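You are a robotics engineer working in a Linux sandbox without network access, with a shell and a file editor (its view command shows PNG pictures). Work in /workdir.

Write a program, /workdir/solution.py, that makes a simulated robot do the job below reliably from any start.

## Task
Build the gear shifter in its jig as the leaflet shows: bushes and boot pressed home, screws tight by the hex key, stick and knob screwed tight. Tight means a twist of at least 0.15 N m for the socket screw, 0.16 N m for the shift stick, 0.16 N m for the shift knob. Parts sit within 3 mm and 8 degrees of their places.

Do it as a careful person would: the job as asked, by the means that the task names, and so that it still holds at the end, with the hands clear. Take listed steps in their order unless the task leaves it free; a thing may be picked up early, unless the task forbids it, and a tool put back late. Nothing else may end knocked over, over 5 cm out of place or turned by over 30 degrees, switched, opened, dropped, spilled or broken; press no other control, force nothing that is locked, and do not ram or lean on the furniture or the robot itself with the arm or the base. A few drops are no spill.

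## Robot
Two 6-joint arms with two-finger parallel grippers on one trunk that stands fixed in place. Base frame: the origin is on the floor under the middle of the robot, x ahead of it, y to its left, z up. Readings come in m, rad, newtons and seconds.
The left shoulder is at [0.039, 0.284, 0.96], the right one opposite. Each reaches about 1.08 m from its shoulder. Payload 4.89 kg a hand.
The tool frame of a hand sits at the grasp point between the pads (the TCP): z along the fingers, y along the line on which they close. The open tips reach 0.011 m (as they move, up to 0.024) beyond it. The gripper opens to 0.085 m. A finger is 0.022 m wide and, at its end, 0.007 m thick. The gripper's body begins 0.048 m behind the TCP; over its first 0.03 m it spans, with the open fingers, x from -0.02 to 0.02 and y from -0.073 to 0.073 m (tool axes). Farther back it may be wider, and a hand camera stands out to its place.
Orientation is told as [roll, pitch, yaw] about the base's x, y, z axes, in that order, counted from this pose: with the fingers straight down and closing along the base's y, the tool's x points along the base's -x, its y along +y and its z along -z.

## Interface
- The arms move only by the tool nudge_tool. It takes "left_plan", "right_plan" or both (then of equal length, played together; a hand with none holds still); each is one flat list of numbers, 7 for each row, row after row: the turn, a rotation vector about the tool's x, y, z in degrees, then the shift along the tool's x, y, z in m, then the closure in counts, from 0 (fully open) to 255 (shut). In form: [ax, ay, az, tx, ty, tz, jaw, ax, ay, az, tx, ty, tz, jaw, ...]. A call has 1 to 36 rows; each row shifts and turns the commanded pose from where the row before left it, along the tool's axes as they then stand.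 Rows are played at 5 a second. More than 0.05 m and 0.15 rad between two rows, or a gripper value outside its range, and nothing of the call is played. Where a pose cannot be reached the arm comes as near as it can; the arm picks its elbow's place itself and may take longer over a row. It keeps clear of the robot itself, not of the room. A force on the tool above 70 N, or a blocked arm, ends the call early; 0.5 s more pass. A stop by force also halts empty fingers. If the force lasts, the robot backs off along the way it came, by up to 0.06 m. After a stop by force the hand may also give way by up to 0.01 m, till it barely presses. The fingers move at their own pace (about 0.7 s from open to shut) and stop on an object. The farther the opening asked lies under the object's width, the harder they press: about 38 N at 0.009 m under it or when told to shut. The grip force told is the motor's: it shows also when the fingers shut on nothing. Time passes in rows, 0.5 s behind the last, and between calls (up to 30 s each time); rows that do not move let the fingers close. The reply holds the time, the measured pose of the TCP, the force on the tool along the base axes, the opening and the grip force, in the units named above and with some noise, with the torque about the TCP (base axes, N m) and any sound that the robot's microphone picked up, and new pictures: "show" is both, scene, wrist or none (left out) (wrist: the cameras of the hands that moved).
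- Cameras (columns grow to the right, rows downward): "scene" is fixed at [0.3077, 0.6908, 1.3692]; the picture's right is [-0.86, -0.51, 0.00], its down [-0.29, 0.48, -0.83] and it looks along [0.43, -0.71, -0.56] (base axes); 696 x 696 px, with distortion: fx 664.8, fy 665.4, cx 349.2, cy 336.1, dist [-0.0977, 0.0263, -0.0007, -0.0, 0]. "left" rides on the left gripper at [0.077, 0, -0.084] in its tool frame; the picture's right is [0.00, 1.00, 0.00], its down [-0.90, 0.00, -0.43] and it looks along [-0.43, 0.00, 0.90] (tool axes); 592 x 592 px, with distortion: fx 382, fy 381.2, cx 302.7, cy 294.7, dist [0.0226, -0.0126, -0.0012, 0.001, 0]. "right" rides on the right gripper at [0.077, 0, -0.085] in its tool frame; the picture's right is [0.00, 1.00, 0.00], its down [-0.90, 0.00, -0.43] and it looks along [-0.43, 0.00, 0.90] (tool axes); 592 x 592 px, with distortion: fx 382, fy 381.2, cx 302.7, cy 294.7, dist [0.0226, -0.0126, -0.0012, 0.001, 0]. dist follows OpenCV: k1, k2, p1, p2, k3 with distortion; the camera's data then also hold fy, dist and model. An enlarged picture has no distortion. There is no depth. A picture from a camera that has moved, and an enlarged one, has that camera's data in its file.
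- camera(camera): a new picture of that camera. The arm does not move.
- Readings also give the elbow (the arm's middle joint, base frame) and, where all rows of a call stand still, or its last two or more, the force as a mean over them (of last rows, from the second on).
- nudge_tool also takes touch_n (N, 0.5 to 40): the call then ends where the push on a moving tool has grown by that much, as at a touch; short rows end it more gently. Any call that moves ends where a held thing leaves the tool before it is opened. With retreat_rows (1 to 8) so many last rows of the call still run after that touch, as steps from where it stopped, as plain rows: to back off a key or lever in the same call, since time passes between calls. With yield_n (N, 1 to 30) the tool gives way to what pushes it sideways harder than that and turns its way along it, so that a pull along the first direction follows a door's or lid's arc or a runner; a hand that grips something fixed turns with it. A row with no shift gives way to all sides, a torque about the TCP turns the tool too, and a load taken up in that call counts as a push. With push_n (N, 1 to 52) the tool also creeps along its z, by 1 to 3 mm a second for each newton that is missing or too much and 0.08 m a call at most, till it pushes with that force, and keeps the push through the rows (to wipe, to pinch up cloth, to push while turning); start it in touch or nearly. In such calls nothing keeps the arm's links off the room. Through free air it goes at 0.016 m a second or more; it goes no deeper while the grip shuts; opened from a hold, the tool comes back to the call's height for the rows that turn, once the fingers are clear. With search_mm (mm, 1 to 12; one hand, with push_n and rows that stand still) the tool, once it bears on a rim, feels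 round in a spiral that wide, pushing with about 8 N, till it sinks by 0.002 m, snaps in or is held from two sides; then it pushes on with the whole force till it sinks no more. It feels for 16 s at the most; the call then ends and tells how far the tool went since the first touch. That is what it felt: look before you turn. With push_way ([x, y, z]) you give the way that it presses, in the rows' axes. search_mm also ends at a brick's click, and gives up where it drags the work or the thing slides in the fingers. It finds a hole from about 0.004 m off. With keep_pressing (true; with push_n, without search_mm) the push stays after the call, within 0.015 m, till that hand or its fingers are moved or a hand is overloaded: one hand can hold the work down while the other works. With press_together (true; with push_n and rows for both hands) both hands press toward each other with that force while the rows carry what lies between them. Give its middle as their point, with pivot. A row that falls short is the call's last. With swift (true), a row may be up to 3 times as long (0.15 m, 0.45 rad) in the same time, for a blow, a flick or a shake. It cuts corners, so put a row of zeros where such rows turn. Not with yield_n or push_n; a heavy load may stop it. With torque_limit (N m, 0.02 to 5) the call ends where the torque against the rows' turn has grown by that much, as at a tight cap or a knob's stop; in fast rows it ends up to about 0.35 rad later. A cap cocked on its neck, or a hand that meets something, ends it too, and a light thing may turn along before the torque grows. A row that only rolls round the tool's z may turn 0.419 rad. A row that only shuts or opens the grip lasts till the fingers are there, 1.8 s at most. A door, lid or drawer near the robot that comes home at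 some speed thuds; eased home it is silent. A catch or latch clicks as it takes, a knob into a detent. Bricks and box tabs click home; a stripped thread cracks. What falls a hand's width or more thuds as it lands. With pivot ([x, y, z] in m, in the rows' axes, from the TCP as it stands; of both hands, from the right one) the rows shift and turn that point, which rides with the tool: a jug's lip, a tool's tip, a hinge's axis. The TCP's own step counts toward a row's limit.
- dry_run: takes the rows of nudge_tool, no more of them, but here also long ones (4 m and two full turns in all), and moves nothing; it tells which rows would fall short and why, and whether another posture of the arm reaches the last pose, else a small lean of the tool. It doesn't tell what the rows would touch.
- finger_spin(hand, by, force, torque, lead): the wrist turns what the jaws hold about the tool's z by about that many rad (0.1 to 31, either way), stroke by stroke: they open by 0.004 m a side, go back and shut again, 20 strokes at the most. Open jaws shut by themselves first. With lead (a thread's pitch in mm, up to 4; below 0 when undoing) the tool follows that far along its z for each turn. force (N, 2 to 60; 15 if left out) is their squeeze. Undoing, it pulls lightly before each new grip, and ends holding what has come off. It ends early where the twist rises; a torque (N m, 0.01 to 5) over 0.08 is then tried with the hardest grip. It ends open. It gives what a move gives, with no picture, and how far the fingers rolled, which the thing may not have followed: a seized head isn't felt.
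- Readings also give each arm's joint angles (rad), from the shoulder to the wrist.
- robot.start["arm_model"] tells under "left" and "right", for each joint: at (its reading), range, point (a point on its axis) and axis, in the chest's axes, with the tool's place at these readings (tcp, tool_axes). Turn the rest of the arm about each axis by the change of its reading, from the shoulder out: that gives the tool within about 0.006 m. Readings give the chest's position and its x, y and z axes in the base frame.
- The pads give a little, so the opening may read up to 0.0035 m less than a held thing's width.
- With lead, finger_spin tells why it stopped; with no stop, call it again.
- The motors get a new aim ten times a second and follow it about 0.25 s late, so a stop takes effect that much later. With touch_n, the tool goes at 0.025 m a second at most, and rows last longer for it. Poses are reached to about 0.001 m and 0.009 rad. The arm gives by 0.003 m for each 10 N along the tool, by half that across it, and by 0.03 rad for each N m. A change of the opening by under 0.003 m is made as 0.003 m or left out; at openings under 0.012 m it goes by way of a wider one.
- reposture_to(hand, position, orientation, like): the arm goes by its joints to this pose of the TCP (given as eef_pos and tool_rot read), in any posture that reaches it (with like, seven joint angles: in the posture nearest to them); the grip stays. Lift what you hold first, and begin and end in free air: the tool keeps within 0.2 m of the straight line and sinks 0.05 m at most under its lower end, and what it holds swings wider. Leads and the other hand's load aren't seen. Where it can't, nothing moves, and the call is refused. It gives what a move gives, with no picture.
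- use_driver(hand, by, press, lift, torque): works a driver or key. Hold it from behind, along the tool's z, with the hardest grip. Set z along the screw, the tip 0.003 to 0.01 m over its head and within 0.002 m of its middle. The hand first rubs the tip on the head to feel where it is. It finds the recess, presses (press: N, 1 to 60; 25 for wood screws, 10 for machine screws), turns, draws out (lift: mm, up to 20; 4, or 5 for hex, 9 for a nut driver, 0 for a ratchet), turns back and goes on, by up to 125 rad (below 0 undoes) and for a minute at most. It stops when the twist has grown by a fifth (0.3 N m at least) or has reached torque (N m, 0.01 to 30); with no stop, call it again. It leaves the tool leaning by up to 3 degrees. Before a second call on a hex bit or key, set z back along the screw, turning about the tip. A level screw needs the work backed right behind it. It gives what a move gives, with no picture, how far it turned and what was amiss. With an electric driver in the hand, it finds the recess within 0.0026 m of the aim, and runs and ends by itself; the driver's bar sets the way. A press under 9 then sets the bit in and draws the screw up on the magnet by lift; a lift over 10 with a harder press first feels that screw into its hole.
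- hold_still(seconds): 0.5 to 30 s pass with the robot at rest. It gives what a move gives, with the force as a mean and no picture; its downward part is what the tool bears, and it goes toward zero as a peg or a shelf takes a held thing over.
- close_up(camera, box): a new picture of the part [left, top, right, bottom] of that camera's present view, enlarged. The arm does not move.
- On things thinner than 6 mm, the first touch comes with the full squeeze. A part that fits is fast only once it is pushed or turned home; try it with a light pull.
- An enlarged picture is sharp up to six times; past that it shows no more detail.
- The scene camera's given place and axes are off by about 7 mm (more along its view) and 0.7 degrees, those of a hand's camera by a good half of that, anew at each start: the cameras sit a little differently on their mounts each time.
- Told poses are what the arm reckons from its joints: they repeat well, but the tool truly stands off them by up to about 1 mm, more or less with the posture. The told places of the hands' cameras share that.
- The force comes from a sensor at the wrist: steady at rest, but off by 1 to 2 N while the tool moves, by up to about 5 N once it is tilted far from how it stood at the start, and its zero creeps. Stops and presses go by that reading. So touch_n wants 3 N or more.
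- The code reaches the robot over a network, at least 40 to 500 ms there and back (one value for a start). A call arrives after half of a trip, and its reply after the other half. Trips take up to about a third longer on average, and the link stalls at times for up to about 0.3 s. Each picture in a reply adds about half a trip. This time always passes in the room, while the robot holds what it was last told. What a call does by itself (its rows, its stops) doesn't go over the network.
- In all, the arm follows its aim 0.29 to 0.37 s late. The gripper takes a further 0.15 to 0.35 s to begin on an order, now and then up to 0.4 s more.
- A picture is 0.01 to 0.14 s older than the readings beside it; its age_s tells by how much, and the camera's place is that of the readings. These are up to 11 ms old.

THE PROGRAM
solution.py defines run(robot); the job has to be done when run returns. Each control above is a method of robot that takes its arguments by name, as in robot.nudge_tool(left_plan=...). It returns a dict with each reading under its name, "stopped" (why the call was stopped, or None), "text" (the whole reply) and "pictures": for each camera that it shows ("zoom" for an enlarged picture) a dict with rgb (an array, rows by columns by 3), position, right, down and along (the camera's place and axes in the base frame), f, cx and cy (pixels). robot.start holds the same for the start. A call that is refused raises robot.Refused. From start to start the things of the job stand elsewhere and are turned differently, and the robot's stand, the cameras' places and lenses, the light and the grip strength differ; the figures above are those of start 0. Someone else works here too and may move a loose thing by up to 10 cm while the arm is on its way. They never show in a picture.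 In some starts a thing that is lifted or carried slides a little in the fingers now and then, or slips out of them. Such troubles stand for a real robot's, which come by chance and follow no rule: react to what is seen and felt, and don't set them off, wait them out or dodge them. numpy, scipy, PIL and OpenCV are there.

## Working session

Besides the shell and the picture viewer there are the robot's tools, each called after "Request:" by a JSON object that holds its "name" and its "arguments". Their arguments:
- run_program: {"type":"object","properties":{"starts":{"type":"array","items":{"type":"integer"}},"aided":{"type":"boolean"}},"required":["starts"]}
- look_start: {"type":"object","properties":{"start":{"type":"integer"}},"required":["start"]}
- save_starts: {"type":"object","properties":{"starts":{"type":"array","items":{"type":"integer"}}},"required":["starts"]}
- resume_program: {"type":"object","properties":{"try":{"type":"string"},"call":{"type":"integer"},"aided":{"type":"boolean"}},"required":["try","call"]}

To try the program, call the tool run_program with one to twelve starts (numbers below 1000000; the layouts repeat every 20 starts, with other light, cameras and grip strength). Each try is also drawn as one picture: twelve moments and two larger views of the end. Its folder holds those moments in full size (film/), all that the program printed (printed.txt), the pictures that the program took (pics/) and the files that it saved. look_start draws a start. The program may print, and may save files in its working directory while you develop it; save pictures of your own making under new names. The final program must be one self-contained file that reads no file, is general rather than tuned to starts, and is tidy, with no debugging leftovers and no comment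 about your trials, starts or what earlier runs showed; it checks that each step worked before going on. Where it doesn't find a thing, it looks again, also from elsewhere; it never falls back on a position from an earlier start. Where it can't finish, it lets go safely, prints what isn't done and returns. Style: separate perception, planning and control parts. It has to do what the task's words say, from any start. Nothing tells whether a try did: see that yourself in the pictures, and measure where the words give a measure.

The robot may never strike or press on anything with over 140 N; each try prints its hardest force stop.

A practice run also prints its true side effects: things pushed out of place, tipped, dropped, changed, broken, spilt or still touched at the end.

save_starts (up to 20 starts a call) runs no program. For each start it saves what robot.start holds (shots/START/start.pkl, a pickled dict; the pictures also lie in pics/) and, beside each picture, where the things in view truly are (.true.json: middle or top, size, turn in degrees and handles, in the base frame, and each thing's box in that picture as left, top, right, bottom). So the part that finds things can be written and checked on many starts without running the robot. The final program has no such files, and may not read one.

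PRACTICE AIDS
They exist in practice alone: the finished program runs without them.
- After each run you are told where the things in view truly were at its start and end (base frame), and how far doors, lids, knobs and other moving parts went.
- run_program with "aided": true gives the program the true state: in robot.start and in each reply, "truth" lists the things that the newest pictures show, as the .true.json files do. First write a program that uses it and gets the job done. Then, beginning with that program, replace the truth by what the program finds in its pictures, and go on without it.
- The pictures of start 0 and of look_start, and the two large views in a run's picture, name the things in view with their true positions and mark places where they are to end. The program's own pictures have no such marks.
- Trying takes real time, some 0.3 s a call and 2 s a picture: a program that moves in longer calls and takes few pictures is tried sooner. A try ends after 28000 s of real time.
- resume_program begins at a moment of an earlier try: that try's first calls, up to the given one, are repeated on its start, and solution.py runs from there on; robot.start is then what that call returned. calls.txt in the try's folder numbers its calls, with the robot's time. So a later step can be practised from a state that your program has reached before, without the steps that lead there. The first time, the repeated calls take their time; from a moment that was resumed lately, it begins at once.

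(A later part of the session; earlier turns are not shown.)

```bash
cd /workdir; cat src/50_control.py
```

```text
# ======================================================================================
# Control
# ======================================================================================

JAW_OPENINGS = np.array([0, 8.3, 18.4, 35.2, 52.5, 68.5, 85.1]) * MM
JAW_COUNTS = (255, 230, 200, 150, 100, 50, 0)
SQUEEZE = 12 * MM
GIVE_PER_NEWTON = 0.4 * MM
GIVE_PER_TORQUE = 0.03
TURN_STEP = 7.5 * DEG
STRAIN_STEP = 4 * DEG
EASY_TWIST = 0.08
PARKING = {"left": (0.42, 0.46, 1.08), "right": (0.42, -0.46, 1.08)}


class Lost(Trouble):
    """A thing is not where it was thought to be."""

    def __init__(self, thing, how):
        super().__init__(f"the {thing.kind} {how}")
        self.thing = thing


def capped(vector, length):
    return vector * min(1.0, length / max(np.linalg.norm(vector), 1e-12))


def arc(pose, point, angle):
    """The rows' poses for a clockwise turn about the vertical through a point."""
    count = int(np.ceil(abs(angle) / TURN_STEP - 1e-6))
    return [turned_about(pose, point, -UP * part) for part in np.linspace(0, angle, count + 1)[1:]]


def rows_to(start, end):
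    """The rows that lead from one pose to the next: one, unless the step is too long for that."""
    step = inverse(start) @ end
    angle, shift = turn_vector(step[:3, :3]), step[:3, 3]
    count = int(max(np.linalg.norm(angle) / 0.145, np.linalg.norm(shift) / 0.048)) + 1
    return [[*(angle / count / DEG), *(shift / count @ turn(angle * done / count))] for done in range(count)]


class Zero:
    """What a wrist's sensor reads in free air. That creeps, and changes with the way the tool points."""

    def __init__(self):
        self.samples = [(None, -UP, np.zeros(6))] * 2

    def note(self, load, axis, wrench):
        self.samples.append((load, axis, wrench))

    def at(self, axis):
        loads, axes, wrenches = map(np.array, zip(*self.samples))
        alike = loads[1:] == loads[:-1]
        steps, changes = np.diff(axes, axis=0)[alike], np.diff(wrenches, axis=0)[alike]
        slopes = np.linalg.solve(steps.T @ steps + 0.01 * np.eye(3), steps.T @ changes)
        return (wrenches + (axis - axes) @ slopes)[-1 - alike[-1]:].mean(0)


class Arm:
    """One arm with its gripper and camera. Poses are in the frame in which its camera's place is told."""

    def __init__(self, robot, side, bench):
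        self.robot, self.side, self.bench, self.partner = robot, side, bench, None
        self.shift, self.twist, self.optics = np.zeros(3), np.eye(3), Optics()
        self.lead = np.eye(4)    # from the measured pose to the commanded one
        self.zero = Zero()
        self.snaps = 0           # how many snaps were heard while it worked
        self.asked, self.load, self.grip, self.hold = FULL_OPENING, None, None, None
        self.note(robot.start)
        self.lens = {key: robot.start["pictures"][side][key] for key in ("f", "cx", "cy")}
        self.picture_size = len(robot.start["pictures"][side]["rgb"])
        self.view_of(robot.start["pictures"][side])

    # ---- What it knows

    def note(self, reply):
        self.told = tool_pose(reply[self.side + "_eef_pos"], reply[self.side + "_tool_rot"])
        force = reply.get(self.side + "_mean force", reply[self.side + "_contact_force"])
        self.wrench = np.append(force, reply[self.side + "_wrist_torque"])
        self.force, self.torque = np.split(self.wrench - self.zero.at(self.told[:3, 2]), 2)
        self.opening, self.stopped = float(reply[self.side + "_opening"]), reply.get("stopped")
        self.snaps += "heard: snap" in (reply.get("text") or "")
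        self.carry_load()

    def note_lead(self, aim, pushed):
        """Rows count from the commanded pose, off which friction and loads keep the tool."""
        if pushed:
            aim = shifted(aim, (self.pose[2, 3] - aim[2, 3] - GIVE_PER_NEWTON * self.force[2]) * UP)
        lead = np.eye(4) if self.stopped else inverse(self.pose) @ aim
        farthest = 0.7 * MM + GIVE_PER_NEWTON * max(np.linalg.norm(self.force) - 1.5, 0)
        widest = 0.006 + GIVE_PER_TORQUE * np.linalg.norm(self.torque)
        self.lead = make_pose(capped(0.8 * lead[:3, 3], farthest), turn(capped(0.8 * turn_vector(lead[:3, :3]), widest)))

    def note_zero(self):
        """To be called where the hand rests in free air."""
        self.zero.note(self.load, self.told[:3, 2], self.wrench)

    def carry_load(self):
        if self.load is not None:
            self.load.pose = self.pose @ self.hold

    def check_load(self):
        if self.load is not None and self.opening < (self.grip.width - self.grip.give) * MM:
            thing, self.load = self.load, None
            raise Lost(thing, "slipped out of the fingers")

    @property
    def pose(self):
        return make_pose(self.told[:3, 3] + self.shift, self.twist @ self.told[:3, :3])

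    @property
    def aim(self):
        return self.pose @ self.lead

    def holding(self, pose):
        """The tool's pose that has the held thing at this pose."""
        return pose @ inverse(self.hold)

    def skin(self):
        """Points all over the hand and what it holds."""
        skin = gripper_skin(round(max(self.opening, self.asked) / MM))
        return skin if self.load is None else np.vstack([skin, apply(self.hold, self.load.shape.corners)])

    def twist_about(self, point):
        """The torque with which the hand turns something clockwise about the vertical through a point."""
        return (self.torque + np.cross(self.pose[:3, 3] - point, self.force))[2]

    # ---- Its camera

    def view_of(self, picture):
        view = View(picture, self.optics, self.opening)
        self.shift, self.twist = view.tool[:3, 3] - self.told[:3, 3], view.tool[:3, :3] @ self.told[:3, :3].T
        self.carry_load()
        return view

    def look(self):
        return self.view_of(self.robot.camera(camera=self.side)["pictures"][self.side])

    def close_up(self, points):
        """An enlarged picture that takes in these points."""
        local = apply(inverse(self.pose @ CAMERA_MOUNT @ self.optics.correction), points)
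        pixels = self.lens["f"] * local[:, :2] / np.maximum(local[:, 2:], 0.01) + (self.lens["cx"], self.lens["cy"])
        low, high = (np.clip(bound, 0, self.picture_size) for bound in (pixels.min(0), pixels.max(0)))
        size = int(np.clip((high - low).max(), 100, self.picture_size))
        left, top = np.clip((low + high - size) / 2, 0, self.picture_size - size).astype(int).tolist()
        reply = self.robot.close_up(camera=self.side, box=[left, top, left + size, top + size])
        return self.view_of(reply["pictures"]["zoom"])

    # ---- Its moves

    def send(self, rows, **options):
        jaw = round(np.interp(self.asked, JAW_OPENINGS, JAW_COUNTS))
        plan = [float(number) for row in rows for number in (*row, jaw)]
        try:
            self.note(self.robot.nudge_tool(**{self.side + "_plan": plan}, **options))
        except self.robot.Refused as refusal:
            raise Trouble(f"a move of the {self.side} arm was refused: {refusal}") from refusal

    def play(self, poses, rest=0, **options):
        """Moves through the poses, then stands for so many rows. Tells whether nothing stopped it."""
        rows, aim = [], self.aim
        for pose in poses:
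            rows += rows_to(aim, pose)
            aim = pose
        rows += [np.zeros(6)] * max(rest, not rows)
        if "push_n" in options:
            reading = options["push_n"] + self.zero.at(self.told[:3, 2])[2]
            options.update(push_n=float(np.clip(reading, 1, 52)), push_way=(-self.pose[2, :3]).tolist())
        for first in range(0, len(rows), 36):
            self.send(rows[first:first + 36], **options)
            if self.stopped:
                break
        self.note_lead(aim, "push_n" in options)
        self.check_load()
        return not self.stopped

    def slide(self, pose, step=0.01, **options):
        """Goes straight to a pose."""
        return self.play(leg(self.side, self.pose, pose, step, 0.1), **options)

    def rise(self, height, step=8 * MM):
        self.persevere(lambda goal: self.slide(goal, step), shifted(self.pose, height * UP))

    def feel_to(self, pose, step=3 * MM, force=8):
        """Goes gently towards a pose. Tells whether it touched something on the way."""
        return not self.slide(pose, step, touch_n=float(force))

    def push(self, force, rows=8):
        self.play([], rest=rows, push_n=force)

    def steer(self, point):
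        """Brings the foot of the held thing right over a point; friction in the joints leaves it beside it."""
        for _ in range(3):
            miss = (point - self.load.pose[:3, 3]) * (1, 1, 0)
            if np.linalg.norm(miss) < 0.5 * MM:
                break
            self.play([shifted(self.aim, 0.8 * miss)], rest=1)

    def swing(self, point, angle, **options):
        """Turns clockwise about the vertical through a point. Tells whether nothing stopped it."""
        return self.play(arc(self.pose, point, angle), **options)

    def wind(self, point, angle, push, torque):
        """Turns a thing clockwise about the vertical through a point: briskly while that is easy, else in
        small steps until the twist has reached the torque. Returns the angle turned and the highest twist.
        """
        first, turned, highest, twists = yaw_of(self.pose), 0.0, 0.0, [0.0] * 3
        for _ in range(int(angle / STRAIN_STEP) + 5):
            if len(twists) > 2 and max(twists[-2:]) < EASY_TWIST:
                self.swing(point, angle - turned, push_n=push, torque_limit=0.15)
                twists = []
            else:
                self.play(arc(self.aim, point, STRAIN_STEP), rest=3)
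            twists.append(self.twist_about(point))
            highest = max(highest, sum(twists[-2:]) / 2)
            turned = (first - yaw_of(self.pose) + 10 * DEG) % (2 * np.pi) - 10 * DEG
            room = angle - turned + (-STRAIN_STEP if twists[-1] < EASY_TWIST else STRAIN_STEP)
            if highest >= torque or room < 0 or len(twists) > 12:
                break
        return turned, highest

    def unwind(self, point):
        """Turns back until the twist is off."""
        for _ in range(4):
            twist = self.twist_about(point)
            if abs(twist) < 0.04:
                break
            self.play(arc(self.aim, point, -0.1 * twist - np.sign(twist) * DEG), rest=2)

    def draw_out(self, point, depth):
        """Lifts a key out of its socket at a point; one that sticks would lift the work with it, so it is eased.

        Returns the twist that is still read when it is free, which tells by how much the last readings were off.
        """
        clear = self.pose[2, 3] + depth
        for wiggle in np.array([-2, 4, -6, 8, -4]) * DEG:
            self.unwind(point)
            if not self.feel_to(shifted(self.aim, (clear - self.aim[2, 3]) * UP), 1.2 * MM, 5 + max(self.force[2], 0)):
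                error = self.twist_about(point)
                self.note_zero()
                return error
            self.play(arc(shifted(self.pose, -1.5 * MM * UP), point, wiggle), rest=2)
        raise Trouble("the key sticks in a screw")

    def persevere(self, move, goal):
        """Does a free move. It stops where something that lay between the fingers leaves them; then it goes on."""
        for _ in range(3):
            if move(goal):
                return
            if "left the tool" not in self.stopped:
                break
            self.play([], rest=3)
        raise Trouble(f"the {self.side} arm was stopped on its way")

    def go_over(self, pose, rest=0):
        def move(goal):
            step = 0.04 if self.load is None else 0.03
            return self.play(plan_route(self.side, self.pose, goal, self.skin(), self.bench.obstacles(self.load), step), rest)

        self.persevere(move, pose)
        if rest >= 2:
            self.note_zero()

    def travel(self, pose, rest=2):
        """Goes to a pose over the things on the bench, with the other arm out of the way."""
        self.partner.park()
        self.go_over(pose, rest)

    @property
    def parked(self):
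        return np.linalg.norm(self.pose[:3, 3] - PARKING[self.side]) < 0.02

    def park(self):
        if not self.parked:
            self.go_over(tool_pose(PARKING[self.side], (0, 0, 0)))

    # ---- Its fingers

    def move_jaws(self, opening):
        self.asked = float(np.clip(opening, 0, FULL_OPENING))
        self.play([], rest=2)

    def pinch(self, grip):
        """Shuts the fingers. Tells whether they met something of the grip's width."""
        self.move_jaws(grip.width * MM - SQUEEZE)
        return -grip.give < self.opening / MM - grip.width < 2

    def seize(self, thing, grip):
        """Takes hold of a thing. Tells whether the fingers met it as they should."""
        if not self.pinch(grip):
            return False
        self.load, self.grip, self.hold = thing, grip, centred(grip, inverse(self.pose) @ thing.pose)
        self.carry_load()
        return True

    def release(self, gap=4 * MM):
        self.load = None
        self.move_jaws(self.opening + 2 * gap)
```

```bash
cd /workdir; sed -n 1,380p src/60_job.py
```

```text
# ======================================================================================
# The job
# ======================================================================================


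class Step(NamedTuple):
    """Where a thing belongs, in its carrier's axes, and how far above that it begins to enter."""
    kind: str
    seat: np.ndarray
    entry: float
    slide: float = 0.0    # it is let go so far up, and slides the rest of the way down the lever

    @property
    def rise(self):
        return self.entry - self.slide + HOVER

    def goals(self, carrier):
        return turned_goals(shifted(carrier.pose @ self.seat, self.slide * UP), SHAPES[self.kind].period or 10 * DEG)


def leaflet_step(kind, z, entry, places=((0, 0),), slide=0):
    """The steps for the parts of a kind, from the places of their feet in the jig's axes, in mm."""
    return [Step(kind, upright(np.array([x, y, z]) * MM), entry * MM, slide * MM) for x, y in places]


STEPS = (leaflet_step("pin", -10, 10, PIN_PLACES) + leaflet_step("bush", -32.5, 11, BUSH_PLACES)
         + leaflet_step("cup", -5, 5) + leaflet_step("lever", -21.4, 31) + leaflet_step("cap", 10, 70)
         + leaflet_step("ring", 24.5, 55, slide=19) + leaflet_step("collar", 0, 80) + leaflet_step("plate", 31, 49)
         + leaflet_step("screw", 0, 39, SCREW_PLACES)
         + leaflet_step("boot", 39, 41) + leaflet_step("stick", 73.3, 7) + leaflet_step("knob", 147.5, 5))
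KEY_RETURN = Step("key", upright(np.array(dict(HOLDER_STOCK)["key"]) * MM), 30 * MM)


class Thread(NamedTuple):
    """A thread's pitch, how far it runs, the twist that makes it tight, and the twist that is aimed at."""
    pitch: float
    travel: float
    needed: float
    torque: float

    @property
    def sure(self):
        """A twist that is more than is needed, for all the sensor's noise."""
        return (self.needed + self.torque) / 2

    def angle(self, length):
        return 2 * np.pi * length / self.pitch

    def left(self, thing, seat):
        """How far a thing that began at this seat has yet to go."""
        return thing.local[2, 3] - seat[2, 3] + self.travel

    def run_down(self, thing, seat, angle):
        """Notes that a thing was turned on by an angle."""
        thing.local = shifted(thing.local, -min(self.pitch * angle / (2 * np.pi), self.left(thing, seat)) * UP)


THREADS = {"screw": Thread(1.25 * MM, 5.4 * MM, 0.15, 0.33), "stick": Thread(1.5 * MM, 6 * MM, 0.16, 0.24),
           "knob": Thread(1.5 * MM, 9 * MM, 0.16, 0.42)}
SOCKET_DEPTH = 4.5 * MM
WALL_X = 1.08
SURVEY_PLACES = (("left", 0.76, 0.10), ("left", 0.76, 0.36), ("right", 0.76, -0.38), ("right", 0.76, -0.12))
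OVERVIEW_SHIFTS = ((0, 0), (-0.05, 0.07), (0.05, -0.07))
SURE_SCORE = 0.45
LEAST_SCORE = 0.2
SEEN_SUPPORT = 0.35
HOVER = 7 * MM
SEAT_TOLERANCE = 1.5 * MM
ATTEMPTS = 5
KEY_TOUCH = 3.5
KEY_PUSH = 4
KEY_PLAY = 3 * DEG
KEY_SHARE = 0.7 * MM    # the last stretch of a screw's thread, which is left to the key


def box_round(thing, margin):
    corners = apply(thing.pose, thing.shape.corners)
    return box_corners(*zip(corners.min(0) - (margin, margin, 0), corners.max(0) + (margin, margin, 0)))


class Bench:
    """What is known of the things on the bench."""

    def __init__(self):
        self.things, self.missing, self.jig, self.holder = [], [], None, None
        self.keep_outs = [Thing("wall", upright((WALL_X, 0, BENCH_HEIGHT)))]

    def others(self, *without):
        return [thing for top in self.things for thing in top.family() if thing not in without]

    def obstacles(self, *without):
        return self.others(*without) + self.keep_outs

    def fixtures(self):
        """What stays on the bench to the end."""
        return [thing for thing in self.things if thing.kind not in GRIPS] + self.keep_outs

    def spare(self, kind):
        """A thing of this kind that is not built in yet; one that lies about comes first."""
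        things = [thing for thing in self.others() if thing.kind == kind and thing.carrier is not self.jig]
        return min(things, key=lambda thing: thing.carrier is not None, default=None)

    def loose(self):
        """The things of the job that lie about."""
        return [thing for thing in self.things if thing.kind in GRIPS]

    def seated(self, step, carrier):
        """The thing that is in the seat of this step, or None."""
        return next((thing for thing in carrier.riders if thing.kind == step.kind
                     and np.linalg.norm(thing.local[:2, 3] - step.seat[:2, 3]) < 8 * MM), None)

    def seat_under(self, thing):
        """The free seat right under a thing, as (step, carrier), or None."""
        seats = [(Step(kind, upright(np.array(place) * MM), 0), self.holder) for kind, place in HOLDER_STOCK]
        return next(((step, carrier) for step, carrier in seats + [(step, self.jig) for step in STEPS]
                     if step.kind == thing.kind and not self.seated(step, carrier)
                     and np.linalg.norm((carrier.pose @ step.seat - thing.pose)[:2, 3]) < 10 * MM), None)

    def lose(self, thing):
        self.forget(thing)
        if thing not in self.missing:
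            self.missing.append(thing)

    def forget(self, thing):
        thing.ride_on(None)
        if thing in self.things:
            self.things.remove(thing)

    def enter(self, thing, carrier=None):
        """Notes that a thing is on this carrier, or by itself."""
        self.forget(thing)
        thing.ride_on(carrier)
        if carrier is None:
            self.things.append(thing)


class Eyes:
    """Moves the hands' cameras to where they see what is asked for."""

    def __init__(self, arms, bench):
        self.arms, self.bench, self.overviews = arms, bench, 0

    def overview(self):
        """Pictures of the whole bench from above, each time from other places."""
        views, shift = [], OVERVIEW_SHIFTS[self.overviews % len(OVERVIEW_SHIFTS)]
        self.overviews += 1
        for side, *place in SURVEY_PLACES:
            arm = self.arms[side]
            arm.asked = FULL_OPENING
            arm.travel(within_reach(side, tool_pose((*np.add(place, shift), 1.12), (0, 2 * DEG, 0))), rest=1)
            views.append(arm.look())
        return views

    def survey(self):
        """Finds everything on the bench, and how the cameras sit on their mounts."""
        bench = self.bench
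        bench.things, bench.keep_outs[1:] = [], [Thing("clutter", upright((0.9, 0, BENCH_HEIGHT)))]
        views = self.overview()
        near_edge = detect_near_edge(views)
        for arm in self.arms.values():
            arm.optics.near_edge = near_edge
        bench.things += filter(None, [detect_leaflet(views)])
        bench.jig = self.pick_out("jig", views)
        bench.holder = self.pick_out("holder", views)
        for side in ("right", "left"):
            self.calibrate(self.arms[side])
        bench.forget(bench.holder)
        bench.holder = self.pick_out("holder", views)
        doubtful = []
        for kind in LOOSE_KINDS:
            finds = detect(views, kind, bench.others())
            if finds and finds[0][0] > SURE_SCORE and kind != "lever":
                bench.enter(finds[0][1])
            else:
                doubtful.append(kind)
        for kind in doubtful:
            if not (self.find(kind, views) or self.find(kind, self.overview())):
                raise Trouble(f"the {kind} can't be found")
        del bench.keep_outs[1:]

    def pick_out(self, kind, views):
        """Finds one of the big things in the overview."""
        finds = detect(views, kind, self.bench.others())
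        if not finds or finds[0][0] < SEEN_SUPPORT:
            raise Trouble(f"the {kind} can't be found")
        self.bench.enter(finds[0][1])
        return finds[0][1]

    def calibrate(self, arm):
        """Finds how a hand's camera sits on its mount, from pictures of the jig from several sides."""
        jig, views = self.bench.jig, []
        for pose in viewpoints(arm.side, jig.pose[:3, 3], 0.22, self.bench.obstacles(), 5):
            arm.travel(pose)
            views.append(arm.close_up(apply(jig.pose, box_corners((-85, 85), (-45, 45), (-22, 0)) * MM)))
        arm.optics.correction = calibrated(views, jig, self.bench.others())

    def arm_for(self, point):
        """The arm that has a point nearer, or the one that is out anyway if it makes little difference."""
        def effort(arm):
            return np.linalg.norm(point - SHOULDERS[arm.side]) + 0.15 * np.linalg.norm(point - arm.pose[:3, 3])

        return min(self.arms.values(), key=effort)

    def views_round(self, point, distance, count, box=None, slant=0.0):
        """Pictures of a place from several sides, one after the other; enlarged to a box if one is given."""
        arm = self.arm_for(point)
        arm.asked = FULL_OPENING
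        for pose in viewpoints(arm.side, point, distance, self.bench.obstacles(), count, slant):
            arm.travel(pose)
            yield arm.look() if box is None else arm.close_up(box)

    def find(self, kind, views):
        """Searches these views for a thing that may rest in any way. Tells whether it was found."""
        tried = []
        for fallen, most in ((False, 1), (True, 5)):
            for score, thing in detect(views, kind, self.bench.others(), fallen):
                if score > LEAST_SCORE and len(tried) < most and all(
                        np.linalg.norm(thing.middle - place) > 20 * MM for place in tried):
                    tried.append(thing.middle)
                    if self.inspect(thing):
                        return True
        return False

    def inspect(self, thing):
        """Looks at what seems to be a thing from several sides. Notes it and returns True if it is one."""
        self.bench.enter(thing)
        slant = 45 * DEG if thing.kind == "lever" and tilt_of(thing.pose) < 20 * DEG else 0.0
        reach = np.linalg.norm(thing.shape.corners - thing.shape.middle, axis=1).max() + 15 * MM
        box = thing.middle + box_corners((-reach, reach), (-reach, reach), (0,))
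        views = list(self.views_round(thing.middle, 0.22, 3, np.vstack([box, box_round(thing, 0)]), slant))
        if not views or fit_resting(views, thing, self.bench.others()) < SEEN_SUPPORT:
            self.bench.forget(thing)
        return thing in self.bench.things

    def finds_seated(self, thing, step, carrier):
        """Looks whether a thing is in a seat. If so, notes that and returns True."""
        thing.pose = carrier.pose @ step.seat
        self.bench.enter(thing, carrier)
        heights, travel = [], THREADS[thing.kind].travel if thing.kind in THREADS and carrier is self.bench.jig else 0.0
        for view in self.views_round(thing.middle, 0.22, 2, box_round(thing, 40 * MM)):
            self.refit(view, carrier)
            heights.append(self.height_over(view, thing, 10 * MM, -travel))
        if heights and max(heights) <= SEAT_TOLERANCE:
            thing.pose = shifted(thing.pose, min(np.mean(heights), 0) * UP)
            return True
        self.bench.forget(thing)
        return False

    def search_for(self, thing):
        """Finds a missing thing: in the seat that it was over, near its last place, or anywhere on the bench."""
        bench, seat = self.bench, self.bench.seat_under(thing)
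        views = list(self.views_round(thing.middle * (1, 1, 0) + BENCH_HEIGHT * UP, 0.32, 2))
        if views and seat and seat[1] is bench.holder and match_outline(views[0], bench.holder, 5 * MM)[0] < LEAST_SCORE:
            home_in(views[0], bench.holder, 0.11, 30 * DEG)
        if not (seat and self.finds_seated(thing, *seat) or self.find(thing.kind, views) or self.find(thing.kind, self.overview())):
            raise Trouble(f"the {thing.kind} can't be found")
        bench.missing.remove(thing)

    def take_stock(self):
        """Looks whether the loose things are still where they were."""
        views = self.overview()
        for thing in self.bench.loose():
            if likeness(views, [view.on_bench for view in views], thing, self.bench.others()) < LEAST_SCORE:
                self.bench.lose(thing)

    def sight(self, arm, thing):
        """Takes a close look at a thing from where the hand is. Tells whether it is there."""
        others, known = self.bench.others(), thing.pose
        view = arm.close_up(box_round(thing, 30 * MM if thing.carrier else 15 * MM))
        if thing.carrier:
            home_in(view, thing.carrier, 8 * MM, 1.5 * DEG, others)
            refine([view], thing.carrier, (3, 3, 0.3, 0.05, 0.05, 1), others)
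            home_in(view, thing, 2 * MM, 5 * DEG, others)
            return refine([view], thing, STOCK_SLACK, others) > SEEN_SUPPORT
        if thing.kind == "lever":
            search(view, thing, [known], 3 * MM, others)
            support = refine([view], thing, (2, 2, 0.3, 0.05, 0.05, 0.5), others)
        else:
            home_in(view, thing, 12 * MM, 6 * DEG, others)
            support = refine([view], thing, RESTING_SLACK, others)
        if support < SEEN_SUPPORT:
            thing.pose = known
        return support >= SEEN_SUPPORT

    def refit(self, view, carrier):
        """Corrects the pose of the jig or the holder for the small errors of the arm in its present posture."""
        level = upright((*carrier.pose[:2, 3], BENCH_HEIGHT - carrier.shape.corners[:, 2].min()), yaw_of(carrier.pose))
        refine([view], carrier, (1, 1, 0.4, 0.1, 0.1, 0.3), self.bench.others(), expected=level)

    def sight_load(self, arm, carrier, point):
        """Looks how the held thing sits in the fingers, and where the carrier is that it is to go into."""
        thing, others = arm.load, self.bench.others()
        surroundings = point + box_corners((-30, 30), (-30, 30), (0,)) * MM
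        view = arm.close_up(np.vstack([surroundings, box_round(thing, 5 * MM)]))
        fit_in_hand(view, thing, arm.pose, others)
        arm.hold = inverse(arm.pose) @ thing.pose
        if carrier:
            self.refit(view, carrier)

    def sight_key(self, arm, target):
        """Looks where the tip of the held key is, and where the hole in the top of the target is."""
        key, others = arm.load, self.bench.others()
        view = arm.close_up(np.vstack([target.top + box_corners((-15, 15), (-15, 15), (-12, 0)) * MM, apply(key.pose, 30 * MM * UP)]))
        if fit_key_tip(view, key, others) > SEEN_SUPPORT:
            arm.hold = inverse(arm.pose) @ key.pose
        arm.carry_load()
        search(view, target, [target.pose], 3 * MM, others)
        refine([view], target, (0.5, 0.5, 0.01, 0.01, 0.01, 0.01), others)

    def height_over(self, view, thing, highest, lowest=0.0):
        """How far above its supposed pose a view shows a thing; infinite if it doesn't show it there."""
        height, score = fit_height(view, thing, lowest, highest, self.bench.others())
        return height if score > LEAST_SCORE else np.inf


class Builder:
    """Does the steps of the leaflet, checks each, and does over what went wrong."""

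    def __init__(self, robot):
        self.bench = Bench()
        self.arms = {side: Arm(robot, side, self.bench) for side in SHOULDERS}
        self.arms["left"].partner, self.arms["right"].partner = self.arms["right"], self.arms["left"]
        self.eyes = Eyes(self.arms, self.bench)
        self.undone = []

    def build(self):
        """Does the whole job; what it didn't get to stays in undone."""
        ways = {"bush": self.press_home, "screw": self.run_in, "boot": self.press_home,
                "stick": self.screw_on, "knob": self.screw_on}
        tasks = [("finding the parts", self.eyes.survey), ("laying out the parts", self.prepare)]
        screws = [step for step in STEPS if step.kind == "screw"]
        for step in STEPS:
            if step.kind == "boot":
                tasks += [("tightening a screw", functools.partial(self.tighten, screws[i:])) for i in range(len(screws))]
                tasks.append(("putting the key back", self.stow_key))
            tasks.append((f"fitting the {step.kind}", functools.partial(ways.get(step.kind, self.mount), step)))
        self.undone = [name for name, _ in tasks]
        for _, task in tasks:
            self.persist(task)
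            self.undone.pop(0)

    def persist(self, task):
        """Does a task. Where it goes wrong, puts things in order and takes it up again."""
        for attempt in range(ATTEMPTS):
            try:
                if attempt:
                    self.recover(thorough=attempt > 1)
                return task()
            except Trouble as trouble:
                print(f"{self.undone[0]}: {trouble}")
                if isinstance(trouble, Lost):
                    self.bench.lose(trouble.thing)
        raise Trouble("it goes wrong again and again")

    def recover(self, thorough):
        self.free_hands()
        if thorough and self.bench.loose():
            self.eyes.take_stock()
        while self.bench.missing:
            self.eyes.search_for(self.bench.missing[0])

    def free_hands(self):
        """Draws the hands back, and puts down what they hold."""
        for arm in self.arms.values():
            if not arm.parked:
                arm.rise(40 * MM)
            if arm.load is not None and arm.grip == KEY_GRIP:
                self.return_key(arm)
            if arm.load is not None:
                self.set_down(arm, plan_set_down(arm.side, arm.load, arm.hold, arm.grip, self.bench.obstacles(arm.load)))

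    def leave(self):
        """Ends with empty hands, clear of the bench."""
        for action in [self.free_hands] * bool(self.undone) + [arm.park for arm in self.arms.values()]:
            try:
                action()
            except Trouble as trouble:
                print(f"leaving: {trouble}")

    # ---- Picking up
```

```bash
cd /workdir; sed -n 381,730p src/60_job.py
```

```text
    def fetch(self, thing, planner):
        """Picks a thing up in the way that planner(obstacles, sides) finds. Returns the arm."""
        plan = planner(self.bench.obstacles(thing), tuple(SHOULDERS))
        if plan is None:
            raise Trouble(f"the {thing.kind} is out of the fingers' reach")
        arm = self.arms[plan.side]
        arm.asked = FULL_OPENING
        arm.travel(within_reach(plan.side, shifted(plan.pick, LOOK_RISE * UP)))
        known = thing.pose
        if not self.eyes.sight(arm, thing):
            raise Lost(thing, "is not where it was")
        plan = (planner(self.bench.obstacles(thing), (plan.side,))
                or plan._replace(pick=thing.pose @ inverse(known) @ plan.pick))
        opening = arm.asked = min((plan.grip.width + 2 * plan.gap) * MM, FULL_OPENING)
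        above = apply(thing.pose, thing.shape.corners)[:, 2].max() - plan.pick[2, 3] + 30 * MM
        arm.travel(within_reach(plan.side, shifted(plan.pick, above * UP)), rest=0)
        arm.feel_to(plan.pick, 5 * MM)
        if np.linalg.norm(arm.pose[:3, 3] - plan.pick[:3, 3]) > 2.5 * MM or not arm.seize(thing, plan.grip):
            arm.move_jaws(opening)
            arm.rise(above)
            raise Lost(thing, "could not be gripped")
        lift = lift_for(thing)
        self.bench.enter(thing)
        arm.rise(lift)
        aside = sidestep(arm.pose, arm.skin(), self.bench.obstacles(thing))
        if not np.allclose(aside, arm.pose):
            arm.slide(aside)
        return arm

    def make_room(self, thing, planner, extra=()):
        """Moves the thing, or a loose one next to it, until the planner finds a way past all and the extra things."""
        bench = self.bench
        for _ in range(4):
            if planner(bench.obstacles(thing) + list(extra), tuple(SHOULDERS)):
                return
            neighbours = [other for other in bench.loose() if 0 < np.linalg.norm(other.middle - thing.middle) < 0.16]
            for mover in [thing] + sorted(neighbours, key=lambda other: np.linalg.norm(other.middle - thing.middle)):
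                goals = plan_relay(mover, bench.obstacles(mover))
                if goals is not None and (mover is thing or plan_relay(thing, bench.obstacles(thing, mover)) is not None):
                    self.relay(mover, goals)
                    break
            else:
                break
        raise Trouble(f"the {thing.kind} lies out of the fingers' reach")

    def relay(self, thing, goals):
        """Moves a thing to where it can be taken in a better way."""
        self.set_down(self.fetch(thing, lambda others, sides: plan_transfer(thing, goals, RELAY_RISE, others, sides)), goals)

    def set_down(self, arm, goals):
        """Puts the held thing on the bench in one of these poses, and looks how it then rests."""
        thing = arm.load
        self.lower(arm, self.hover(arm, goals, RELAY_RISE, None))
        arm.release()
        arm.rise(30 * MM)
        if not self.eyes.inspect(thing):
            raise Lost(thing, "did not stay where it was put")

    # ---- Putting in

    def hover(self, arm, goals, rise, carrier):
        """Brings the held thing over the best of the goals and looks. Returns that goal as it then is."""
        base, tools = np.eye(4) if carrier is None else carrier.pose, goals @ inverse(arm.hold)
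        costs = Relief(self.bench.obstacles(arm.load), goals[0][:3, 3]).costs(arm.side, tools, arm.grip.skin(3.5), rise)
        best = (costs if np.isfinite(costs.min()) else posture(arm.side, tools).stretch).argmin()
        arm.travel(shifted(tools[best], rise * UP))
        self.eyes.sight_load(arm, carrier, goals[best][:3, 3] + (rise - HOVER) * UP)
        return goals[best] if carrier is None else carrier.pose @ inverse(base) @ goals[best]

    def lower(self, arm, goal):
        """Lets the held thing down onto a goal until it bears. Returns how far above the goal it is."""
        tool = goal @ inverse(arm.hold)
        arm.slide(shifted(tool, (arm.pose[2, 3] - tool[2, 3] - 2 * MM) * UP))
        arm.feel_to(shifted(tool, -3 * MM * UP))
        return arm.load.pose[2, 3] - goal[2, 3]

    def work_in(self, arm, goal):
        """Feels for the way in with a thing that bears on a rim. Returns how far above the goal it ends."""
        thing, before = arm.load, arm.load.pose[2, 3]
        if thing.kind == "lever":
            for angle in np.array([-12, 24, -42, 60, -30]) * DEG:
                arm.swing(thing.pose[:3, 3], angle, push_n=5, torque_limit=0.15)
                if thing.pose[2, 3] < before - 2 * MM:
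                    break
        if thing.pose[2, 3] > before - 2 * MM:
            arm.play([], rest=5, push_n=10, search_mm=3)
        arm.feel_to(shifted(arm.pose, (goal[2, 3] - thing.pose[2, 3] - 3 * MM) * UP))
        return thing.pose[2, 3] - goal[2, 3]

    def insert(self, arm, step, carrier):
        """Brings the held thing down into its seat, and keeps hold of it."""
        for _ in range(3):
            goal = self.hover(arm, step.goals(carrier), step.rise, carrier)
            height = self.lower(arm, goal)
            for _ in range(2):
                if height > SEAT_TOLERANCE:
                    height = self.work_in(arm, goal)
            if height <= SEAT_TOLERANCE:
                return
            arm.rise(step.rise - height)
        raise Trouble(f"the {step.kind} doesn't go in")

    def let_go(self, arm, step, carrier):
        """Leaves the held thing in its seat, and looks whether it stays there."""
        thing, seat = arm.load, carrier.pose @ step.seat
        arm.release()
        thing.pose = upright(seat[:3, 3], yaw_of(seat if thing.shape.period else thing.pose))
        self.bench.enter(thing, carrier)
        arm.rise(30 * MM)
        height = self.eyes.height_over(arm.close_up(box_round(thing, 20 * MM)), thing, step.entry + HOVER)
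        if SEAT_TOLERANCE < height <= step.slide + SEAT_TOLERANCE:
            height = self.press(thing, 10)
        if height > SEAT_TOLERANCE:
            raise Lost(thing, "is not seen in its seat")

    def planner_for(self, thing, step, carrier):
        return lambda others, sides: plan_transfer(thing, step.goals(carrier), step.rise, others, sides)

    def mount(self, step, finish=None):
        """Fetches a thing and seats it in the jig; finish(arm) is done before it is let go. Returns the thing."""
        jig = self.bench.jig
        if not self.bench.seated(step, jig):
            thing = self.bench.spare(step.kind)
            planner = self.planner_for(thing, step, jig)
            self.make_room(thing, planner)
            arm = self.fetch(thing, planner)
            self.insert(arm, step, jig)
            if finish:
                finish(arm)
            self.let_go(arm, step, jig)
        return self.bench.seated(step, jig)

    def prepare(self):
        """Moves the loose parts that the growing shifter would hem in, while they can still be taken."""
        built = []
        for step in STEPS:
            thing, jig = self.bench.spare(step.kind), self.bench.jig
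            planner = self.planner_for(thing, step, jig)
            if step.kind in LOOSE_KINDS and not planner(built + self.bench.fixtures(), tuple(SHOULDERS)):
                self.make_room(thing, planner, built)
            built.append(Thing(step.kind, jig.pose @ step.seat))

    def press(self, thing, force):
        """Presses with the fingertips on a thing's top, on both sides of the lever if it sits round that.

        Returns how far above its seat the thing then is.
        """
        opening = 0.0 if thing.kind == "bush" else 17 * MM
        for arm in sorted(self.arms.values(), key=lambda arm: np.linalg.norm(arm.pose[:3, 3] - thing.top)):
            pose = plan_press(arm.side, thing.top, opening, self.bench.obstacles(thing))
            if pose is not None:
                break
        else:
            raise Trouble(f"the {thing.kind} is out of the fingertips' reach")
        arm.rise(25 * MM)
        arm.move_jaws(opening)
        arm.travel(shifted(pose, 24 * MM * UP))
        arm.feel_to(shifted(pose, -4 * MM * UP))
        arm.push(force, 10)
        height = arm.pose[2, 3] - pose[2, 3]
        arm.rise(30 * MM)
        return height

    def snaps(self):
        return sum(arm.snaps for arm in self.arms.values())

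    def press_home(self, step):
        """Seats a thing that has to snap in. If it doesn't under the hand that brings it, presses on its top."""
        snaps = self.snaps()
        thing = self.mount(step, (lambda arm: arm.push(32, 10)) if step.kind == "boot" else None)
        for force in (42, 52):
            if self.snaps() > snaps:
                return
            height = self.press(thing, force)
        if self.snaps() == snaps and height > SEAT_TOLERANCE:
            raise Trouble(f"the {thing.kind} doesn't go home")

    # ---- Turning by hand

    def twirl(self, thing, step, angle, torque):
        """Turns a thing down its thread, stroke by stroke, by this angle or until the twist has reached the torque.

        Returns the arm and the highest twist.
        """
        thread, highest, stalls = THREADS[thing.kind], 0.0, 0
        sinking = min(thread.left(thing, step.seat), angle / thread.angle(1.0))
        plan = plan_twirl(thing, sinking, self.bench.obstacles(thing))
        if plan is None:
            raise Trouble(f"the {thing.kind} is out of the fingers' reach")
        arm, grasp = self.arms[plan.side], inverse(thing.pose) @ plan.stroke.start
        opening = arm.asked = (plan.grip.width + 2 * plan.gap) * MM
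        clear = thing.shape.height - min(plan.grip.lowest) * MM + 18 * MM
        arm.travel(within_reach(arm.side, shifted(plan.stroke.start, 55 * MM * UP)))
        self.eyes.refit(arm.close_up(box_round(thing, 40 * MM)), self.bench.jig)
        arm.travel(within_reach(arm.side, shifted(thing.pose @ grasp, clear * UP)), rest=0)
        arm.feel_to(thing.pose @ grasp, 4 * MM)
        while True:
            if not arm.pinch(plan.grip):
                arm.move_jaws(opening)
                raise Lost(thing, "can't be gripped on its thread")
            turned, twist = arm.wind(thing.middle, min(plan.stroke.angle, angle), 3, torque)
            arm.move_jaws(opening)
            thread.run_down(thing, step.seat, turned)
            angle, highest, stalls = angle - max(turned, 20 * DEG), max(highest, twist), stalls + (twist > thread.needed)
            if twist >= torque or stalls == 3 or angle < 20 * DEG:
                arm.rise(clear)
                return arm, highest
            arm.play(arc(turned_about(thing.pose @ grasp, thing.middle, -UP * turned), thing.middle, -turned))

    def run_in(self, step):
        """Puts a screw in and runs it down by hand, short of its seat."""
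        screw, thread = self.mount(step), THREADS["screw"]
        for _ in range(3):
            angle = thread.angle(thread.left(screw, step.seat) - KEY_SHARE)
            if angle < np.pi:
                break
            arm, _ = self.twirl(screw, step, angle, EASY_TWIST)
            view = arm.close_up(box_round(screw, 30 * MM))
            self.eyes.refit(view, self.bench.jig)
            height = self.eyes.height_over(view, screw, thread.travel - thread.left(screw, step.seat) + 1 * MM)
            if SEAT_TOLERANCE + 1 * MM < height < np.inf:
                screw.pose = shifted(screw.pose, height * UP)

    def screw_on(self, step):
        """Sets a thing on its thread and turns it until it is tight."""
        def catch_thread(arm):
            axis = arm.load.pose[:3, 3]
            room = room_to_turn(arm.side, arm.pose, axis, arm.grip.skin(4), self.bench.obstacles(arm.load))
            arm.swing(axis, room, push_n=4, torque_limit=0.12)

        thing, thread = self.mount(step, catch_thread), THREADS[step.kind]
        _, twist = self.twirl(thing, step, thread.angle(2 * thread.travel), thread.torque)
        if twist <= thread.needed or thread.left(thing, step.seat) > thread.travel / 2:
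            raise Trouble(f"the {thing.kind} doesn't get tight on its seat")

    # ---- The key

    def hand_with(self, thing):
        return next((arm for arm in self.arms.values() if arm.load is thing), None)

    def dip_key(self, arm, target, yaw, aside, deepest):
        """Looks, then lets the key down on the target, so far beside its middle, until it touches.

        Returns how far below the target's top the tip then is.
        """
        arm.travel(arm.holding(upright(target.top + KEY_HOVER * UP, yaw)))
        self.eyes.sight_key(arm, target)
        spot = upright(target.top, yaw) @ make_pose((0, aside, 0))
        arm.slide(arm.holding(shifted(spot, 13 * MM * UP)), 5 * MM)
        if not arm.feel_to(arm.holding(shifted(spot, 2 * MM * UP)), 1.5 * MM, KEY_TOUCH):
            arm.steer(spot[:3, 3])
            arm.feel_to(shifted(arm.aim, -(deepest + 2 * MM) * UP), 1.2 * MM, KEY_TOUCH)
        return target.top[2] - arm.load.pose[2, 3]

    def gauge_key(self, arm, target, yaw):
        """Touches the rim of the target's hole, which tells how far the key sticks out. Tells whether that worked."""
        for _ in range(4):
            depth = self.dip_key(arm, target, yaw, 4.8 * MM, 4 * MM)
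            arm.hold = arm.hold @ make_pose(depth * UP)
            if abs(depth) < 2.5 * MM:
                return True
        return False

    def ready_key(self, screws):
        """Has a hand hold the key well, over the first of these screws. Returns the arm and its stroke."""
        key, head = self.bench.spare("key"), screws[0].top
        for _ in range(3):
            arm = self.hand_with(key)
            if arm is None:
                self.stow_key()
                arm = self.fetch(key, lambda others, sides: plan_key_grasp(key, screws, others, sides))
            relief = Relief(self.bench.obstacles(key), head)
            stroke = plan_stroke(arm.side, arm.holding(upright(head)), head, arm.grip.skin(0), relief, KEY_STROKES)
            if np.isfinite(stroke.cost) and self.gauge_key(arm, screws[0], yaw_of(stroke.start @ arm.hold)):
                if apply(inverse(arm.hold), arm.grip.skin(0))[:, 2].min() < (arm.grip.lowest[0] + 8) * MM:
                    return arm, stroke
            self.stow_key()
        raise Trouble("the key can't be brought to a screw")

    def tighten(self, steps):
        """Tightens the screw of the first of these steps; the key is held in a way that suits the others too."""
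        screws, thread, trust = [self.bench.seated(step, self.bench.jig) for step in steps], THREADS["screw"], 0
        screw = screws[0]
        for _ in range(15):
            if trust <= 0:
                (arm, stroke), trust = self.ready_key(screws), 3
                yaw = yaw_of(stroke.start @ arm.hold)
            depth = self.dip_key(arm, screw, yaw, 0.0, SOCKET_DEPTH + 2.5 * MM)
            if depth > SOCKET_DEPTH / 2:
                arm.hold = arm.hold @ make_pose((depth - SOCKET_DEPTH) * UP)
            turned, twist = arm.wind(screw.top, stroke.angle + KEY_PLAY, KEY_PUSH, thread.torque) if depth > -1.2 * MM else (0, 0)
            entered = arm.load.pose[2, 3] < screw.top[2] - SOCKET_DEPTH / 2
            twist -= arm.draw_out(screw.top, SOCKET_DEPTH + 3 * MM)
            thread.run_down(screw, steps[0].seat, turned)
            if entered and twist >= thread.sure:
                if thread.left(screw, steps[0].seat) > thread.travel / 2:
                    raise Trouble("a screw binds before it is home")
                return
            trust = trust - 1 if entered else 0
        raise Trouble("a screw doesn't get tight")

    def return_key(self, arm):
        """Tries to put the key, which is held by its handle, back into its hole in the holder."""
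        key, holder = arm.load, self.bench.holder
        seat = holder.pose @ KEY_RETURN.seat
        bore, (goals, skews) = Thing("bore", seat), key_turns(seat, 10.0)
        costs = Relief(self.bench.obstacles(key), bore.top).costs(arm.side, arm.holding(goals), arm.grip.skin(3.5), 40 * MM)
        yaw = yaw_of(goals[(skews + (costs if np.isfinite(costs.min()) else 100 * posture(arm.side, arm.holding(goals)).stretch)).argmin()])
        for attempt in range(8):
            if attempt % 2 == 0:
                self.gauge_key(arm, bore, yaw)
            if self.dip_key(arm, bore, yaw, 0.0, 7 * MM) > 2.5 * MM:
                arm.feel_to(shifted(arm.aim, (seat[2, 3] - key.pose[2, 3] - 3 * MM) * UP), 2 * MM)
                if key.pose[2, 3] < seat[2, 3] + 8 * MM:
                    arm.release()
                    key.pose = upright(seat[:3, 3], yaw)
                    self.bench.enter(key, holder)
                    arm.rise(45 * MM)
                    return

    def stow_key(self):
        """Stands the key in the holder, from the hand or from where it fell."""
        key, holder = self.bench.spare("key"), self.bench.holder
        if key.carrier is None:
            arm = self.hand_with(key)
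            if arm is None:
                planner = self.planner_for(key, KEY_RETURN, holder)
                self.make_room(key, planner)
                arm = self.fetch(key, planner)
            if arm.grip == KEY_GRIP:
                self.return_key(arm)
            else:
                self.insert(arm, KEY_RETURN, holder)
                self.let_go(arm, KEY_RETURN, holder)
        if key.carrier is None:
            raise Trouble("the key doesn't go back into the holder")


def run(robot):
    builder = Builder(robot)
    try:
        builder.build()
        print("The shifter is built.")
    except (Trouble, robot.Refused) as trouble:
        print(f"Stopped, as {trouble}. Not done: {', '.join(builder.undone)}.")
    finally:
        builder.leave()
```

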